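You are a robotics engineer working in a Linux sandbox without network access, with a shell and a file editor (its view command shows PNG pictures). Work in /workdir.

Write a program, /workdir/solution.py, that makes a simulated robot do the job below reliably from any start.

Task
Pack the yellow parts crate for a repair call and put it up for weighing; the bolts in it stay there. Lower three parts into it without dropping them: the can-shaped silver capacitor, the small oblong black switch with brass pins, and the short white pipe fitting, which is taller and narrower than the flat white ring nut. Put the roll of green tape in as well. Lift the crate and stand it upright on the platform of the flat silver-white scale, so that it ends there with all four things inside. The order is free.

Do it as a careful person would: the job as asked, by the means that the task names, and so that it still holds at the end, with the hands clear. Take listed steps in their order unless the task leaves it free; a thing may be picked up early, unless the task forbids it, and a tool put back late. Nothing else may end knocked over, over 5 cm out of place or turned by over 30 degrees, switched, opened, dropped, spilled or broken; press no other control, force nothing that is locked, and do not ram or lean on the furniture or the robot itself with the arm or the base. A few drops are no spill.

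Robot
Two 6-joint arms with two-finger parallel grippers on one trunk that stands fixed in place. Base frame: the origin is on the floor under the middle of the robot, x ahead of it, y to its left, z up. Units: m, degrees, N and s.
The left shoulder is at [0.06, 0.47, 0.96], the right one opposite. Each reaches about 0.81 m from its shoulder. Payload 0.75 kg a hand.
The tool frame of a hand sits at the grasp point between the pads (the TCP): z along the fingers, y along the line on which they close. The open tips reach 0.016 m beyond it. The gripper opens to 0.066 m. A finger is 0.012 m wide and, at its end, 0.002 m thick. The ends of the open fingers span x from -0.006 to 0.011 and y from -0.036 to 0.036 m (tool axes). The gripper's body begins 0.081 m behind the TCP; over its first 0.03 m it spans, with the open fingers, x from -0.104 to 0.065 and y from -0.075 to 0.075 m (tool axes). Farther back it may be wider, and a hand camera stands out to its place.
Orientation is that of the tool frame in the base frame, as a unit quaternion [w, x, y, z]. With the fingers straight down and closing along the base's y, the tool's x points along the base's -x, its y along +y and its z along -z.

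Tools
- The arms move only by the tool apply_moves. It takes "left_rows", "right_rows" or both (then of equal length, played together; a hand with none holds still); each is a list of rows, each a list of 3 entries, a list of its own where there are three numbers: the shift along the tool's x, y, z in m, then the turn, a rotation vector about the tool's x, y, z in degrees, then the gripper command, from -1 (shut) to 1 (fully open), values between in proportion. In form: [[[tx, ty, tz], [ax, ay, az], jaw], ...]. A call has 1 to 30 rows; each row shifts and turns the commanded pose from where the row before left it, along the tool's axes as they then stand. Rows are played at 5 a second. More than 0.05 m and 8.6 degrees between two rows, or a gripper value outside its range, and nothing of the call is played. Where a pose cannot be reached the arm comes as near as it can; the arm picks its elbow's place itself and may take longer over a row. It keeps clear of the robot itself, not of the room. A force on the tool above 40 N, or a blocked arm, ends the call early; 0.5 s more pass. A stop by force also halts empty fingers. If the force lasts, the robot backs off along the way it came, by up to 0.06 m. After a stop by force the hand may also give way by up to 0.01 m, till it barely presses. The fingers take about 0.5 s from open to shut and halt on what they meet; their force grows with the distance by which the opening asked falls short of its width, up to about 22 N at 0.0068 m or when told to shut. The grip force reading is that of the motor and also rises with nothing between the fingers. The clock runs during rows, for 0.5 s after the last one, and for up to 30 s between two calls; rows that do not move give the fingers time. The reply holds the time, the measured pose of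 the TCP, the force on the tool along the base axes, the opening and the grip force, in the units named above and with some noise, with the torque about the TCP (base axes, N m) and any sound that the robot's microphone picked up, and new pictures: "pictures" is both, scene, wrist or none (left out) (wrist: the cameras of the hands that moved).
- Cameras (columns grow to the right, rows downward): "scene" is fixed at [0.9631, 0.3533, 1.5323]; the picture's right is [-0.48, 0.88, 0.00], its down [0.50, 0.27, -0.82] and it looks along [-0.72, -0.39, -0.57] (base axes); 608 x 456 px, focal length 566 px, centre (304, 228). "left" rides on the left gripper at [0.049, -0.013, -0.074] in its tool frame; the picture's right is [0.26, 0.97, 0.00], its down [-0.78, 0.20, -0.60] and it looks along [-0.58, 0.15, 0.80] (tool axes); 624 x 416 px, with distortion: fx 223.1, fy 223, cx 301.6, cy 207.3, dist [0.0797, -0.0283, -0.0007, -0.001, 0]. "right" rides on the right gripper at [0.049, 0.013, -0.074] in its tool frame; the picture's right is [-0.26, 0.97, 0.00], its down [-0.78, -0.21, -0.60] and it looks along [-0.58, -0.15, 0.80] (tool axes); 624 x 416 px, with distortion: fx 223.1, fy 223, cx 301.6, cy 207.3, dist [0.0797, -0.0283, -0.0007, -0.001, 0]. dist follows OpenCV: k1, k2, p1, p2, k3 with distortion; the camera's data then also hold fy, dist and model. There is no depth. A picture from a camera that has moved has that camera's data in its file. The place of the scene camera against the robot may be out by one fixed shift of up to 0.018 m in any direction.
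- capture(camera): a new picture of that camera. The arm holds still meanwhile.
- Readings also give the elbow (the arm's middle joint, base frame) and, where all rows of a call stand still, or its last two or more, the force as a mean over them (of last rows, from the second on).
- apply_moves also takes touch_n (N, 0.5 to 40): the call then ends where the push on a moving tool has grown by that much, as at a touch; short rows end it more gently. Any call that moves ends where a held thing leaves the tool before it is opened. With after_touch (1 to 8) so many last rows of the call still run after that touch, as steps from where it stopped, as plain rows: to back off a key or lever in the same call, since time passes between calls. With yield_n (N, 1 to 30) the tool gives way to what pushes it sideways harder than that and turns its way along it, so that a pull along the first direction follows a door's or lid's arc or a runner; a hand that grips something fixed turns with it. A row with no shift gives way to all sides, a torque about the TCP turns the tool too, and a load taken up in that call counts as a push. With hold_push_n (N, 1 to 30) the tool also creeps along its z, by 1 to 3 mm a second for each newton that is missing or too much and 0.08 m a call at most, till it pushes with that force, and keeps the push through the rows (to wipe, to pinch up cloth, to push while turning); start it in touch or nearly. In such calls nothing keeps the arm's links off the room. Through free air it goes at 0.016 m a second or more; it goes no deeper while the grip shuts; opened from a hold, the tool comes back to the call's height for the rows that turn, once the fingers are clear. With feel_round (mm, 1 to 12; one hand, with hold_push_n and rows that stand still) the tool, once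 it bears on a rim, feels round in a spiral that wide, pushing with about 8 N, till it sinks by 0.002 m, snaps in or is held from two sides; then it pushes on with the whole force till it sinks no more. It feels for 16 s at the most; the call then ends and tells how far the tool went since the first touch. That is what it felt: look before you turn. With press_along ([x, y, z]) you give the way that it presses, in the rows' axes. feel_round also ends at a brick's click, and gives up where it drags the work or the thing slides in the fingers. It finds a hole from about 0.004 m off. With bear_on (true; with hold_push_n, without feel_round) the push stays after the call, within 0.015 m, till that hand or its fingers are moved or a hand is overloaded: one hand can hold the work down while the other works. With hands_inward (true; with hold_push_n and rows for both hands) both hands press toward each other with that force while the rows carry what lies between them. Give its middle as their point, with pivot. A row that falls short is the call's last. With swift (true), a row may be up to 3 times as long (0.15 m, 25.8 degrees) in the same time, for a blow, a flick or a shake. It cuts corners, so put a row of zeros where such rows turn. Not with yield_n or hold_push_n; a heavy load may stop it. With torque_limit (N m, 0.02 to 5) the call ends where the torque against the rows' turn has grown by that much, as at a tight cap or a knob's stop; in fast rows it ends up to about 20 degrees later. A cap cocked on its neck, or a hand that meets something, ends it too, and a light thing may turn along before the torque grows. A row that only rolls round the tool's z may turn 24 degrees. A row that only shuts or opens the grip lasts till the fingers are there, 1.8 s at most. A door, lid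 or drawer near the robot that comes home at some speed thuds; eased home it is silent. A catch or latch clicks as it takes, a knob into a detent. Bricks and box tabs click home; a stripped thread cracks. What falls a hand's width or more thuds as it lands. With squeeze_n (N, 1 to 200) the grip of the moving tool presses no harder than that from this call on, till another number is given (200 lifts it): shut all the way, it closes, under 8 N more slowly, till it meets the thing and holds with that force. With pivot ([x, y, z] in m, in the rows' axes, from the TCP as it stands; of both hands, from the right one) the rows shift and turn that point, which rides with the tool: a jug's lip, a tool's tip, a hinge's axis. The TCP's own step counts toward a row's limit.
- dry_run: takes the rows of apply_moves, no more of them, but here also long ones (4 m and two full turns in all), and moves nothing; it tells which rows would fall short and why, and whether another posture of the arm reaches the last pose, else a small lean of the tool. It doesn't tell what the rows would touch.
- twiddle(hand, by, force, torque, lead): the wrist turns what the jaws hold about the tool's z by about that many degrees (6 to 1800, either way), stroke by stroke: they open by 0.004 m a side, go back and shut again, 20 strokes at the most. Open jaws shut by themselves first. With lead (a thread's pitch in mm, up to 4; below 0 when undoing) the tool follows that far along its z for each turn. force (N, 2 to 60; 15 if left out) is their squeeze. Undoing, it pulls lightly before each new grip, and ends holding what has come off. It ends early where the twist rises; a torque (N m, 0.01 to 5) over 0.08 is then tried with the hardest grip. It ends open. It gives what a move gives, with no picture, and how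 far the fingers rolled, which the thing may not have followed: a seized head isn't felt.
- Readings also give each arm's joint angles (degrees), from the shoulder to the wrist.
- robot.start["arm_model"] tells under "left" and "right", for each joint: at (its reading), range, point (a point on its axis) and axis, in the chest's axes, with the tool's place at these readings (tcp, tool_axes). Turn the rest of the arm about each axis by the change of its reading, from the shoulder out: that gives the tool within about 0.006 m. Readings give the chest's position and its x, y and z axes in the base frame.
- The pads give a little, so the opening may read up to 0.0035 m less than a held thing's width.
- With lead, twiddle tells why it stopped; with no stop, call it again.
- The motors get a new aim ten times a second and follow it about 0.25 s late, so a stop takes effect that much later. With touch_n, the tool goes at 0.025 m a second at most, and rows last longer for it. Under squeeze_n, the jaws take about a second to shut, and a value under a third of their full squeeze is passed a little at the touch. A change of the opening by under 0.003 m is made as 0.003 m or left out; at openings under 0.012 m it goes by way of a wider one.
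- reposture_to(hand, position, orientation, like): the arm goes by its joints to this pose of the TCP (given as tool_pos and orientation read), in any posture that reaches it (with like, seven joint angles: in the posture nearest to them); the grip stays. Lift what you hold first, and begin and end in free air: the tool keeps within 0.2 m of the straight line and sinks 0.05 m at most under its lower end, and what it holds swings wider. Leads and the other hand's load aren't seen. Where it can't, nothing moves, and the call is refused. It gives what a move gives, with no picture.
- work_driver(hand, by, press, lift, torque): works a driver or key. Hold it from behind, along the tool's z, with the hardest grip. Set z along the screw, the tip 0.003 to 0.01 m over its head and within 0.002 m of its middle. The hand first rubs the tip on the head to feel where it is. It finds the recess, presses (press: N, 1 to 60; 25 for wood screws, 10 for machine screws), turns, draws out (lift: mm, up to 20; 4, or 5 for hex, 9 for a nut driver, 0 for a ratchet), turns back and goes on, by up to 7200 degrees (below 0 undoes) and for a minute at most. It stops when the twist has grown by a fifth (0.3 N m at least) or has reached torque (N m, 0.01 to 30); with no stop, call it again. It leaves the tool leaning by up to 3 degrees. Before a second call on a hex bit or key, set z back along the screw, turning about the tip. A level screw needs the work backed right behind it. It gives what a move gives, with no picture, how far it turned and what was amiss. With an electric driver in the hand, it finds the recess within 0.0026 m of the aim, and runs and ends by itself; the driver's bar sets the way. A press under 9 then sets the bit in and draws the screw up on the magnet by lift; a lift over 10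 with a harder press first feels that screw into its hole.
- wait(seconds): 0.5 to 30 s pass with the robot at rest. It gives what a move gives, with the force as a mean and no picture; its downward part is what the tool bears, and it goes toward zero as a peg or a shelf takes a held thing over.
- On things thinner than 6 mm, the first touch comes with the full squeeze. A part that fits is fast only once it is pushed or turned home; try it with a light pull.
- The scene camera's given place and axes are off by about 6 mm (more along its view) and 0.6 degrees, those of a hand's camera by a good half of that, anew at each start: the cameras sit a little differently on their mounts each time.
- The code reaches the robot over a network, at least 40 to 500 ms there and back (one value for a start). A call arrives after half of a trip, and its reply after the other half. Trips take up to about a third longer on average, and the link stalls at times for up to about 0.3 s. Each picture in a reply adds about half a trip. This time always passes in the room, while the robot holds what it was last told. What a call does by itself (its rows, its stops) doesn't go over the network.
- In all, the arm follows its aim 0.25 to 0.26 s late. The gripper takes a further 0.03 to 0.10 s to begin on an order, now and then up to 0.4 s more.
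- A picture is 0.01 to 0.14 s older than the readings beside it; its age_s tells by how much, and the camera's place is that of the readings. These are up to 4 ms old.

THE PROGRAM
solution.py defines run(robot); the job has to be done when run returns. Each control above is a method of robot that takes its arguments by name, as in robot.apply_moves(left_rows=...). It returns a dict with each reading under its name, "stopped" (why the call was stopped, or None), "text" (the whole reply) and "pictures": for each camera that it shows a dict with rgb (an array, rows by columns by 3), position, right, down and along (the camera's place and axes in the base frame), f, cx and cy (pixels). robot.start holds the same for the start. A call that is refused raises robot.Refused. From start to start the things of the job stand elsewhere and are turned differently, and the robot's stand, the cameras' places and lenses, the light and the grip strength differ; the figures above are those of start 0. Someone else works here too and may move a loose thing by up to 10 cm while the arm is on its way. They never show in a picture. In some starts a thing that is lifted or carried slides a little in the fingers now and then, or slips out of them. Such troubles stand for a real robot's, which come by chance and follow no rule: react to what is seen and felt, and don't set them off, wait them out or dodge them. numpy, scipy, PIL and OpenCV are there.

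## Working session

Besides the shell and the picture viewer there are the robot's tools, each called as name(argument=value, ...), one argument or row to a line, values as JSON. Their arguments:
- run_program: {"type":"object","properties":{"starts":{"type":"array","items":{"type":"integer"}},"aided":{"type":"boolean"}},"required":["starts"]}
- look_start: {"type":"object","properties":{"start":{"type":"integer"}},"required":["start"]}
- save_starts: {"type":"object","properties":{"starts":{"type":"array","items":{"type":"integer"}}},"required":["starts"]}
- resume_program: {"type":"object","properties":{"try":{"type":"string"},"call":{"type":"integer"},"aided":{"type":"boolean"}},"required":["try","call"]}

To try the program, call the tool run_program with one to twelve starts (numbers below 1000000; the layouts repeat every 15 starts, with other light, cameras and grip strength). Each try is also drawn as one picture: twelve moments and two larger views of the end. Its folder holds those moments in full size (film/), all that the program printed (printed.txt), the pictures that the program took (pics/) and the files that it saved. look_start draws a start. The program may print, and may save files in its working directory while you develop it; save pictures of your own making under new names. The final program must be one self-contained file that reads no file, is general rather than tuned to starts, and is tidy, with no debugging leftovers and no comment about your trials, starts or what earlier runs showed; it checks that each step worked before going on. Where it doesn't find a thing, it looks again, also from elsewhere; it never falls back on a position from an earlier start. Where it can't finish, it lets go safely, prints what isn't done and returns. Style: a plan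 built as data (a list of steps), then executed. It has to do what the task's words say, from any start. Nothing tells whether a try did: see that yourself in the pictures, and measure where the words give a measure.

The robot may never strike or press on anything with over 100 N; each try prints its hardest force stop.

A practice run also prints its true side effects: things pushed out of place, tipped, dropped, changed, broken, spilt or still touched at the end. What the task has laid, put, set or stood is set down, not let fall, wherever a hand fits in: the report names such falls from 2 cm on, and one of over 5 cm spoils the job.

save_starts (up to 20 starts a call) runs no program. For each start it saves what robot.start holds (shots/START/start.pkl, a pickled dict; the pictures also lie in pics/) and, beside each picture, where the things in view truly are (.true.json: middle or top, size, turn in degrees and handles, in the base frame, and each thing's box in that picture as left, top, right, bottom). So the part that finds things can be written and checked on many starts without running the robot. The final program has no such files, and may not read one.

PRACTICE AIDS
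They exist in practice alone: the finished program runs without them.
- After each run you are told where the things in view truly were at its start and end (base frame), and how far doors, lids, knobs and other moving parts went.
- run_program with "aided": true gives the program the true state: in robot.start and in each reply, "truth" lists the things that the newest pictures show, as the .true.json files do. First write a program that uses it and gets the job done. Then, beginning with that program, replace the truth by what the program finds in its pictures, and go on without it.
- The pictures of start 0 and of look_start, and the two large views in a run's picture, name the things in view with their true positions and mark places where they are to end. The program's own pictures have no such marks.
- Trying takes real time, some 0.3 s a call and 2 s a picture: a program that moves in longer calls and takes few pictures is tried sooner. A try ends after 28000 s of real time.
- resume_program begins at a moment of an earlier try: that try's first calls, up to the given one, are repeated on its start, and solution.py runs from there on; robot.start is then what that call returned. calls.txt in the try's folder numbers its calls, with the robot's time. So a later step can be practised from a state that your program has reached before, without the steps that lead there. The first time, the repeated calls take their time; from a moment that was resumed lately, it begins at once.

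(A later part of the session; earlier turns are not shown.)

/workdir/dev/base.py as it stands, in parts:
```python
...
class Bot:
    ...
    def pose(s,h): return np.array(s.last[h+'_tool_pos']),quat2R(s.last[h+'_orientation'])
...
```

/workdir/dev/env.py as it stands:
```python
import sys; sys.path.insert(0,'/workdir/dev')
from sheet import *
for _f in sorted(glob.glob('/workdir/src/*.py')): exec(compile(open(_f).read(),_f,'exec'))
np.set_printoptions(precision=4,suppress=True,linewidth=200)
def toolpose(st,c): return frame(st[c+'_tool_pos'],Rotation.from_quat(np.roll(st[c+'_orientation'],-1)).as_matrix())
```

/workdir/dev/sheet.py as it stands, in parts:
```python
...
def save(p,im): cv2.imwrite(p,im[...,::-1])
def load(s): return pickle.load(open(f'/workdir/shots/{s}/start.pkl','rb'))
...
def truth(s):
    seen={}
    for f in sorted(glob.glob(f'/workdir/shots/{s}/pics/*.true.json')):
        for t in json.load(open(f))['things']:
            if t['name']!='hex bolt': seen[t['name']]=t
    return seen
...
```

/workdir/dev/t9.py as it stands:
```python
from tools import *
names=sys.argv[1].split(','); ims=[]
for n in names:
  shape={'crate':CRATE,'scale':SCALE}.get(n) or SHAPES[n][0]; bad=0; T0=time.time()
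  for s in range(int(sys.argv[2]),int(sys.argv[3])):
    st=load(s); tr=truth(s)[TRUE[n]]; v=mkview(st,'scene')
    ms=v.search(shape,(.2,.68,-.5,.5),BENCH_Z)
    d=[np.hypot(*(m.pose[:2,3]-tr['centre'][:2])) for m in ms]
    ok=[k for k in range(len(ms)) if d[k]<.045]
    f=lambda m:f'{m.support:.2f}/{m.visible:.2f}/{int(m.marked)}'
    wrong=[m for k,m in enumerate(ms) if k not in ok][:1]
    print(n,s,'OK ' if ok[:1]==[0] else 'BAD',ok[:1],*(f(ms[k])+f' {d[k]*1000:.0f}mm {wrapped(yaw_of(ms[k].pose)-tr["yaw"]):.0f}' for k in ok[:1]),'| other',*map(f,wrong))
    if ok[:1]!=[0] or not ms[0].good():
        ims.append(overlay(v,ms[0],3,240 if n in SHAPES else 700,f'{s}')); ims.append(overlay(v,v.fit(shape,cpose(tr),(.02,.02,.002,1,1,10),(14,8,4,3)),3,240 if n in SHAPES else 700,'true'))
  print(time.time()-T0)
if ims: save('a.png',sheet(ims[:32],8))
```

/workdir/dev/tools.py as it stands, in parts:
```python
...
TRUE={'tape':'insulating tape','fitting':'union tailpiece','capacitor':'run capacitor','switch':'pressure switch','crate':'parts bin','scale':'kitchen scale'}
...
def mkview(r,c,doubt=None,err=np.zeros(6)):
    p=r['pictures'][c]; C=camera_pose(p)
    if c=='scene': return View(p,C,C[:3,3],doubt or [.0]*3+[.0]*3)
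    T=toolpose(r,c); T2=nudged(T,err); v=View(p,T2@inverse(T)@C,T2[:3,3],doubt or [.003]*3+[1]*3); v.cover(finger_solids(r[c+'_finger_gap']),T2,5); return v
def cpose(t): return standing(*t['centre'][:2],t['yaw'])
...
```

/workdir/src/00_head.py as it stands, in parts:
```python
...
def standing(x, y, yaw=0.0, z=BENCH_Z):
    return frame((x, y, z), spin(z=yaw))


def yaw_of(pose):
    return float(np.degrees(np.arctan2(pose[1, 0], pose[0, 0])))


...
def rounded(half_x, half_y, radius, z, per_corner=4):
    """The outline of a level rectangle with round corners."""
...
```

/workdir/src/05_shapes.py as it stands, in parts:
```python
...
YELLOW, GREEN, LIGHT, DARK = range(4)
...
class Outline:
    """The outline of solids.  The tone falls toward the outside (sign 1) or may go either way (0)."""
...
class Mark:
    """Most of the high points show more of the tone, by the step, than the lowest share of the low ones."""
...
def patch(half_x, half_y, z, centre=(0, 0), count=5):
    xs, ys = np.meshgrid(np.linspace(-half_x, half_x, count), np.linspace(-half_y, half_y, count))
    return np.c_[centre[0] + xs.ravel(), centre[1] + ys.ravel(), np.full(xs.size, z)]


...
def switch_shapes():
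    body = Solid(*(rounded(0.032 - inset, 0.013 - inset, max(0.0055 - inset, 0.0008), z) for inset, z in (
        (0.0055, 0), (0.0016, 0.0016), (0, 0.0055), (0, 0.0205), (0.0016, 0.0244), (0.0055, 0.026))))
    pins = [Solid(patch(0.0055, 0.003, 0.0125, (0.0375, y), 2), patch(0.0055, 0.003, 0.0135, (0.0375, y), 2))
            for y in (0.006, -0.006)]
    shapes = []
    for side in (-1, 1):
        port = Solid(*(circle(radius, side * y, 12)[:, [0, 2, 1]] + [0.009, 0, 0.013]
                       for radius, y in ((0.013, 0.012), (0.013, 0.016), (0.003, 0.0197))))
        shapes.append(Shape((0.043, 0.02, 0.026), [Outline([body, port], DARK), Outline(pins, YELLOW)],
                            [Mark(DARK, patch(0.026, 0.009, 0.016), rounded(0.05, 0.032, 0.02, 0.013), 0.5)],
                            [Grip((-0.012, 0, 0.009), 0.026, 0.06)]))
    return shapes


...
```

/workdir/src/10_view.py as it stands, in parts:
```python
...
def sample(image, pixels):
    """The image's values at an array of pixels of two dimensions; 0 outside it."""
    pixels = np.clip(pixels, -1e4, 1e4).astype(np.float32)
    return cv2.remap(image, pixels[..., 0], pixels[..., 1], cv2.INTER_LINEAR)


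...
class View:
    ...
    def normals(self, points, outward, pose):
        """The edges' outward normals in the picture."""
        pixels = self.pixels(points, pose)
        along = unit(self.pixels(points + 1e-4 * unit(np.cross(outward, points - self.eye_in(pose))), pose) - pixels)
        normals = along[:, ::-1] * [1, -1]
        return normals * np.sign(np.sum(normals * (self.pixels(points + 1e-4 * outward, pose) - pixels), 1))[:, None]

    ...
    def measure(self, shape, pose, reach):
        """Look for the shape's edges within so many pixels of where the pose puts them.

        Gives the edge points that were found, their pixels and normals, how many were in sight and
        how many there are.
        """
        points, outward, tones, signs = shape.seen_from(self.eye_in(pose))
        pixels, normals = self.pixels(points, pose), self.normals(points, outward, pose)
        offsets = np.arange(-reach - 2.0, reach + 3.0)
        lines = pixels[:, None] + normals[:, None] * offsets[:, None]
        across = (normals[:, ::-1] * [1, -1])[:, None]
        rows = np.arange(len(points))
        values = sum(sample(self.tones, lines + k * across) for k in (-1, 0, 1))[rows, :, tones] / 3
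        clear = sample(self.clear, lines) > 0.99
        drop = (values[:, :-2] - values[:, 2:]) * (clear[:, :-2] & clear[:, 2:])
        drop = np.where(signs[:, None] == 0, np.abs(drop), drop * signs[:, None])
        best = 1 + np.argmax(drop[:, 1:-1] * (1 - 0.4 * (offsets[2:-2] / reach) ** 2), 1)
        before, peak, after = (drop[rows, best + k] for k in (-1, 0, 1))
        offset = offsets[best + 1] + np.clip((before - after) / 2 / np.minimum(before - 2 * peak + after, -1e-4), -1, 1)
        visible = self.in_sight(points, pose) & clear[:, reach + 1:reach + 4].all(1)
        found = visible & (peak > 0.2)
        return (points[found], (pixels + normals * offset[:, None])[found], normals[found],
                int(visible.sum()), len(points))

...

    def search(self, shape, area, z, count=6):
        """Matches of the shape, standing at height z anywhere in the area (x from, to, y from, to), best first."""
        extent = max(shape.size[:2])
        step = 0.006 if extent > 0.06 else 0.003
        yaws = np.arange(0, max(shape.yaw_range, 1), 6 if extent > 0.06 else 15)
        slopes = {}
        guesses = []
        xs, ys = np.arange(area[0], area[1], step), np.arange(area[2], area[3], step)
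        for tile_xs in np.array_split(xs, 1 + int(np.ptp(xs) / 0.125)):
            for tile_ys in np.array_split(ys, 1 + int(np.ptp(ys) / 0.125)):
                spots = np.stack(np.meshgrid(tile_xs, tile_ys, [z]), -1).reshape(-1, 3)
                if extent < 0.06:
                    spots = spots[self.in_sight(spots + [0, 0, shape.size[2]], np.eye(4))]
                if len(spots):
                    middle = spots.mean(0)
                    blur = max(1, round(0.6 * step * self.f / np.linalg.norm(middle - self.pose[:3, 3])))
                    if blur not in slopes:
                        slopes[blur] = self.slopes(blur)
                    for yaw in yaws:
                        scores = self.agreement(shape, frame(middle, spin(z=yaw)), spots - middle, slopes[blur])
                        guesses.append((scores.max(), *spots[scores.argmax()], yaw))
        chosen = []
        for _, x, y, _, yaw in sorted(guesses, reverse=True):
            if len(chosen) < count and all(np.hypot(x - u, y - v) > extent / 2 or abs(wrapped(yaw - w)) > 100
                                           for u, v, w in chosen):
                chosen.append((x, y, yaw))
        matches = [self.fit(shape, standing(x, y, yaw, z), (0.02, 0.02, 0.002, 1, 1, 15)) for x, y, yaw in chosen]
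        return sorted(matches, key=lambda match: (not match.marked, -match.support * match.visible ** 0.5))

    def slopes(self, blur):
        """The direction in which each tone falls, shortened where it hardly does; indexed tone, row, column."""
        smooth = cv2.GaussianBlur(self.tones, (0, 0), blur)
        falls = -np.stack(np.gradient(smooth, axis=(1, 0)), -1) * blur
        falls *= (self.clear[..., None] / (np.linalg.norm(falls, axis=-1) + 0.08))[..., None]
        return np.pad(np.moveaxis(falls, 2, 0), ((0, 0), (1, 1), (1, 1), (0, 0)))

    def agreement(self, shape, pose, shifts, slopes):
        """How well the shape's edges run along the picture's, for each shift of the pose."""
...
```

View /workdir/dev/a.png

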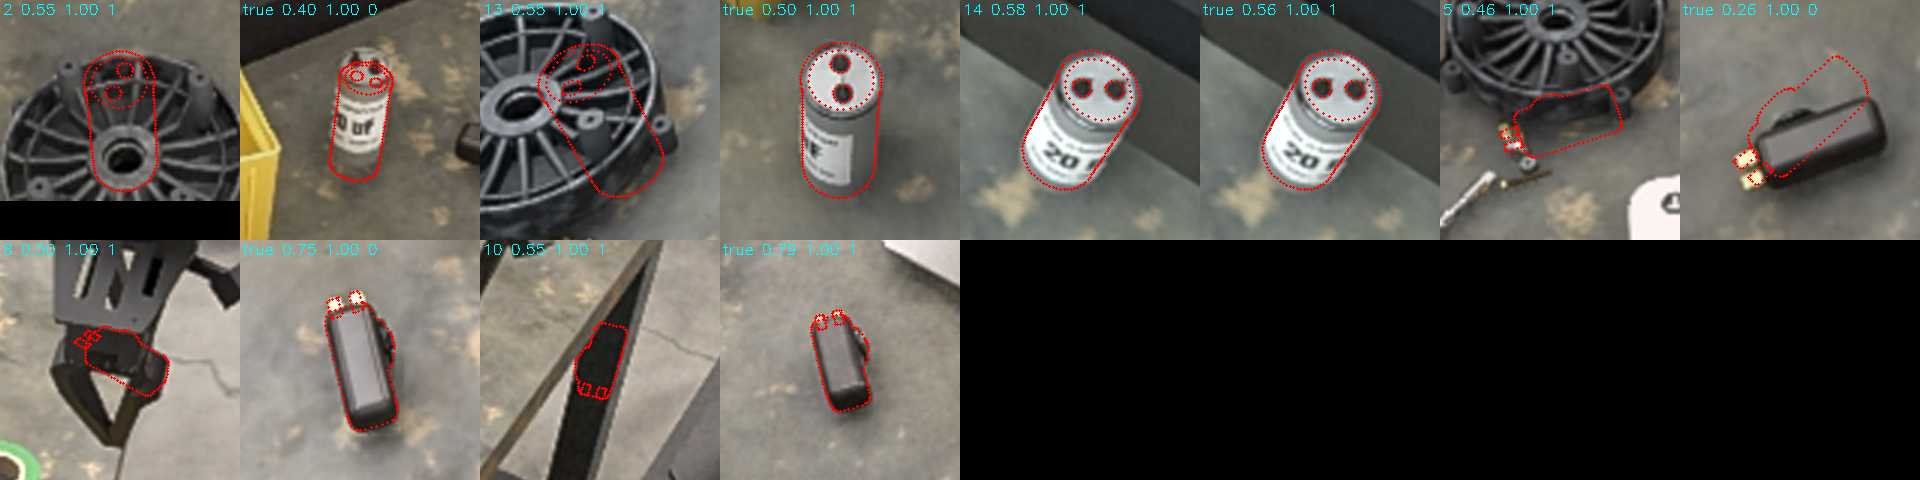

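```bash
cd /workdir; python3 - <<'E'
p='src/10_view.py'; s=open(p).read()
s=s.replace('''        found = visible & (peak > 0.2)
        return (points[found], (pixels + normals * offset[:, None])[found], normals[found],
                int(visible.sum()), len(points))''','''        targets = pixels + normals * offset[:, None]
        sideways = (sample(self.tones, targets[:, None] + across) - sample(self.tones, targets[:, None] - across))
        found = visible & (peak > 0.2) & (np.abs(sideways[rows, 0, tones]) < 0.6 * peak)
        return points[found], targets[found], normals[found], int(visible.sum()), len(points)''')
s=s.replace("z, count=6):","z, count=12):")
open(p,'w').write(s)
p='src/05_shapes.py'; s=open(p).read()
s=s.replace('''[Outline([body, port], DARK), Outline(pins, YELLOW)],
                            [Mark(DARK, patch(0.026, 0.009, 0.016), rounded(0.05, 0.032, 0.02, 0.013), 0.5)],''','''[Outline([body, port], DARK), Outline(pins, YELLOW)], [],''')
open(p,'w').write(s)
E
cd dev; (python3 t9.py capacitor 0 60 > o1.txt &  python3 t9.py switch 0 40 > o2.txt; wait); cut -c1-90 o1.txt | paste - - ; cut -c1-90 o2.txt | paste - -
```

```text
capacitor 0 OK  [0] 0.75/1.00/1 3mm -175 | other 0.29/1.00/1	capacitor 1 OK  [0] 0.53/1.00/1 36mm 178 | other 0.32/1.00/0
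capacitor 2 OK  [0] 0.42/1.00/1 27mm 25 | other 0.36/1.00/1	capacitor 3 OK  [0] 0.70/1.00/1 8mm -180 | other 0.32/1.00/1
capacitor 4 OK  [0] 0.83/1.00/1 19mm -4 | other 0.23/1.00/1	capacitor 5 OK  [0] 0.57/1.00/1 21mm -2 | other 0.34/1.00/1
capacitor 6 OK  [0] 0.69/1.00/1 21mm 8 | other 0.31/1.00/1	capacitor 7 OK  [0] 0.70/1.00/1 4mm -177 | other 0.25/1.00/1
capacitor 8 OK  [0] 0.58/1.00/1 7mm -1 | other 0.37/1.00/1	capacitor 9 OK  [0] 0.66/1.00/1 13mm 177 | other 0.24/1.00/1
capacitor 10 OK  [0] 0.57/1.00/1 10mm 1 | other 0.38/1.00/1	capacitor 11 OK  [0] 0.55/1.00/1 14mm 3 | other 0.27/1.00/1
capacitor 12 OK  [0] 0.52/1.00/1 26mm -2 | other 0.41/1.00/1	capacitor 13 OK  [0] 0.52/1.00/1 9mm -0 | other 0.30/1.00/1
capacitor 14 OK  [0] 0.57/1.00/1 3mm -0 | other 0.34/1.00/1	capacitor 15 OK  [0] 0.61/1.00/1 18mm -176 | other 0.35/1.00/1
capacitor 16 OK  [0] 0.61/1.00/1 12mm -178 | other 0.39/1.00/1	capacitor 17 OK  [0] 0.68/1.00/1 12mm 6 | other 0.27/0.89/1
capacitor 18 OK  [0] 0.49/1.00/1 41mm 177 | other 0.27/1.00/1	capacitor 19 OK  [0] 0.71/1.00/1 13mm -3 | other 0.29/1.00/1
capacitor 20 OK  [0] 0.52/1.00/1 11mm 7 | other 0.18/1.00/1	capacitor 21 OK  [0] 0.50/1.00/1 14mm -1 | other 0.36/1.00/1
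capacitor 22 OK  [0] 0.63/1.00/1 13mm -176 | other 0.49/1.00/0	capacitor 23 OK  [0] 0.67/1.00/1 8mm 6 | other 0.24/1.00/1
capacitor 24 OK  [0] 0.54/1.00/1 26mm -171 | other 0.36/1.00/1	capacitor 25 OK  [0] 0.72/1.00/1 3mm 4 | other 0.29/1.00/1
capacitor 26 OK  [0] 0.59/1.00/1 32mm -6 | other 0.31/1.00/0	capacitor 27 OK  [0] 0.62/1.00/1 16mm 3 | other 0.45/1.00/0
capacitor 28 OK  [0] 0.65/1.00/1 3mm 1 | other 0.33/1.00/0	capacitor 29 OK  [0] 0.69/1.00/1 21mm -0 | other 0.32/1.00/1
capacitor 30 OK  [0] 0.66/1.00/1 9mm 176 | other 0.29/1.00/1	capacitor 31 OK  [0] 0.68/1.00/1 13mm -178 | other 0.29/0.94/1
capacitor 32 OK  [0] 0.62/1.00/1 8mm 1 | other 0.32/1.00/1	capacitor 33 OK  [0] 0.66/1.00/1 14mm 177 | other 0.34/1.00/1
capacitor 34 OK  [0] 0.49/1.00/1 9mm -175 | other 0.37/1.00/1	capacitor 35 OK  [0] 0.61/1.00/1 13mm -1 | other 0.23/1.00/1
capacitor 36 OK  [0] 0.76/1.00/1 19mm -0 | other 0.40/1.00/1	capacitor 37 OK  [0] 0.63/1.00/1 23mm -178 | other 0.39/1.00/1
capacitor 38 OK  [0] 0.59/1.00/1 23mm 0 | other 0.41/1.00/1	capacitor 39 OK  [0] 0.67/1.00/1 8mm -179 | other 0.40/1.00/0
capacitor 40 OK  [0] 0.70/1.00/1 18mm -11 | other 0.24/1.00/1	capacitor 41 OK  [0] 0.60/1.00/1 17mm -28 | other 0.26/1.00/1
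capacitor 42 OK  [0] 0.55/1.00/1 19mm -0 | other 0.30/1.00/1	capacitor 43 OK  [0] 0.63/1.00/1 9mm 2 | other 0.32/1.00/1
capacitor 44 OK  [0] 0.70/1.00/1 22mm 1 | other 0.44/1.00/0	capacitor 45 OK  [0] 0.75/1.00/1 6mm 180 | other 0.24/1.00/1
capacitor 46 OK  [0] 0.54/1.00/1 6mm -178 | other 0.33/1.00/0	capacitor 47 OK  [0] 0.49/1.00/0 7mm 133 | other 0.45/1.00/0
capacitor 48 OK  [0] 0.62/1.00/1 13mm 178 | other 0.38/0.91/1	capacitor 49 OK  [0] 0.63/1.00/1 8mm -2 | other 0.34/0.94/1
capacitor 50 OK  [0] 0.46/1.00/1 25mm -1 | other 0.28/1.00/1	capacitor 51 OK  [0] 0.73/1.00/1 21mm -0 | other 0.34/0.80/1
capacitor 52 OK  [0] 0.65/1.00/1 5mm 178 | other 0.32/1.00/1	capacitor 53 OK  [0] 0.57/1.00/1 7mm -1 | other 0.34/1.00/1
capacitor 54 OK  [0] 0.63/1.00/1 30mm -179 | other 0.35/1.00/1	capacitor 55 OK  [0] 0.69/1.00/1 13mm -1 | other 0.36/1.00/1
capacitor 56 OK  [0] 0.65/1.00/1 5mm -2 | other 0.23/0.85/1	capacitor 57 OK  [0] 0.61/1.00/1 11mm -3 | other 0.37/1.00/1
capacitor 58 OK  [0] 0.62/1.00/1 24mm 1 | other 0.30/1.00/0	capacitor 59 OK  [0] 0.54/1.00/1 3mm -2 | other 0.26/1.00/1
156.42891550064087	
switch 0 OK  [0] 0.73/1.00/1 4mm 1 | other 0.42/1.00/1	switch 1 OK  [0] 0.56/1.00/1 34mm 0 | other 0.43/1.00/1
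switch 2 OK  [0] 0.81/1.00/1 27mm -1 | other 0.40/1.00/1	switch 3 OK  [0] 0.81/1.00/1 5mm -0 | other 0.39/1.00/1
switch 4 OK  [0] 0.80/1.00/1 23mm 1 | other 0.34/1.00/1	switch 5 OK  [0] 0.86/1.00/1 24mm -0 | other 0.40/1.00/1
switch 6 OK  [0] 0.81/1.00/1 20mm -1 | other 0.36/1.00/1	switch 7 OK  [0] 0.80/1.00/1 4mm 0 | other 0.43/1.00/1
switch 8 OK  [0] 0.65/1.00/1 7mm -1 | other 0.40/1.00/1	switch 9 OK  [0] 0.80/1.00/1 17mm -0 | other 0.45/1.00/1
switch 10 BAD [] | other 0.44/1.00/1	switch 11 OK  [0] 0.80/1.00/1 18mm -1 | other 0.47/1.00/1
switch 12 OK  [0] 0.67/1.00/1 24mm -1 | other 0.39/1.00/1	switch 13 OK  [0] 0.77/1.00/1 4mm -0 | other 0.41/1.00/1
switch 14 OK  [0] 0.79/1.00/1 3mm 0 | other 0.39/1.00/1	switch 15 OK  [0] 0.82/1.00/1 13mm 1 | other 0.37/1.00/1
switch 16 OK  [0] 0.77/1.00/1 7mm 1 | other 0.42/1.00/1	switch 17 OK  [0] 0.85/1.00/1 16mm -1 | other 0.37/1.00/1
switch 18 OK  [0] 0.71/1.00/1 35mm 0 | other 0.47/1.00/1	switch 19 OK  [0] 0.80/1.00/1 8mm 1 | other 0.34/1.00/1
switch 20 OK  [0] 0.80/1.00/1 11mm -1 | other 0.35/1.00/1	switch 21 OK  [0] 0.70/1.00/1 15mm -0 | other 0.47/0.80/1
switch 22 OK  [0] 0.77/1.00/1 13mm 0 | other 0.36/1.00/1	switch 23 OK  [0] 0.84/1.00/1 3mm 1 | other 0.42/1.00/1
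switch 24 OK  [0] 0.64/1.00/1 17mm 3 | other 0.49/1.00/1	switch 25 OK  [0] 0.73/1.00/1 6mm -0 | other 0.34/1.00/1
switch 26 OK  [0] 0.80/1.00/1 33mm -0 | other 0.36/1.00/1	switch 27 OK  [0] 0.86/1.00/1 10mm -0 | other 0.38/1.00/1
switch 28 OK  [0] 0.73/1.00/1 6mm 0 | other 0.37/1.00/1	switch 29 OK  [0] 0.67/1.00/1 15mm -3 | other 0.45/1.00/1
switch 30 OK  [0] 0.85/1.00/1 7mm 1 | other 0.39/1.00/1	switch 31 OK  [0] 0.68/1.00/1 12mm -0 | other 0.37/1.00/1
switch 32 OK  [0] 0.81/1.00/1 3mm 0 | other 0.38/1.00/1	switch 33 OK  [0] 0.72/1.00/1 16mm -0 | other 0.46/1.00/1
switch 34 OK  [0] 0.77/1.00/1 5mm -2 | other 0.40/1.00/1	switch 35 OK  [0] 0.79/1.00/1 8mm -0 | other 0.30/1.00/1
switch 36 OK  [0] 0.82/1.00/1 15mm -1 | other 0.35/1.00/1	switch 37 OK  [0] 0.81/1.00/1 17mm 0 | other 0.42/1.00/1
switch 38 OK  [0] 0.83/1.00/1 27mm -0 | other 0.40/1.00/1	switch 39 OK  [0] 0.79/1.00/1 4mm 0 | other 0.39/1.00/1
181.27340531349182	
```

```bash
cd /workdir/dev; cat > t10.py <<'E'
from tools import *
s=10; st=load(s); tr=truth(s)[TRUE['switch']]; v=mkview(st,'scene'); sh=SHAPES['switch'][0]
m=v.fit(sh,cpose(tr),(.02,.02,.002,1,1,10),(14,8,4,3)); print(m.pose[:3,3],yaw_of(m.pose),m.support)
g=np.stack(np.meshgrid(np.arange(-.02,.02,.003),np.arange(-.02,.02,.003),[0]),-1).reshape(-1,3)
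for blur in (1,1.5,2):
    sl=v.slopes(blur)
    print(blur,[round(float(v.agreement(sh,standing(*m.pose[:2,3],yaw_of(m.pose)+d),g,sl).max()),2) for d in (0,4,7,-7,180)])
print([(np.round(m.pose[:2,3],2),round(m.support,2)) for m in v.search(sh,(.2,.68,-.5,.5),BENCH_Z)])
save('a.png',st['pictures']['scene']['rgb'])
E
python3 t10.py
```

```text
[0.5927 0.1444 0.8604] -37.32341950718892 0.6785714285714286
1 [0.48, 0.41, 0.37, 0.38, 0.37]
1.5 [0.47, 0.42, 0.4, 0.42, 0.39]
2 [0.44, 0.41, 0.4, 0.43, 0.39]
[(array([ 0.26, -0.49]), np.float64(0.44)), (array([ 0.24, -0.4 ]), np.float64(0.41)), (array([ 0.23, -0.36]), np.float64(0.39)), (array([ 0.23, -0.36]), np.float64(0.39)), (array([ 0.24, -0.42]), np.float64(0.38)), (array([ 0.46, -0.46]), np.float64(0.36)), (array([ 0.44, -0.5 ]), np.float64(0.35)), (array([ 0.65, -0.32]), np.float64(0.35)), (array([ 0.48, -0.49]), np.float64(0.32)), (array([ 0.26, -0.48]), np.float64(0.31)), (array([ 0.4 , -0.43]), np.float64(0.29)), (array([ 0.45, -0.46]), np.float64(0.24))]
```

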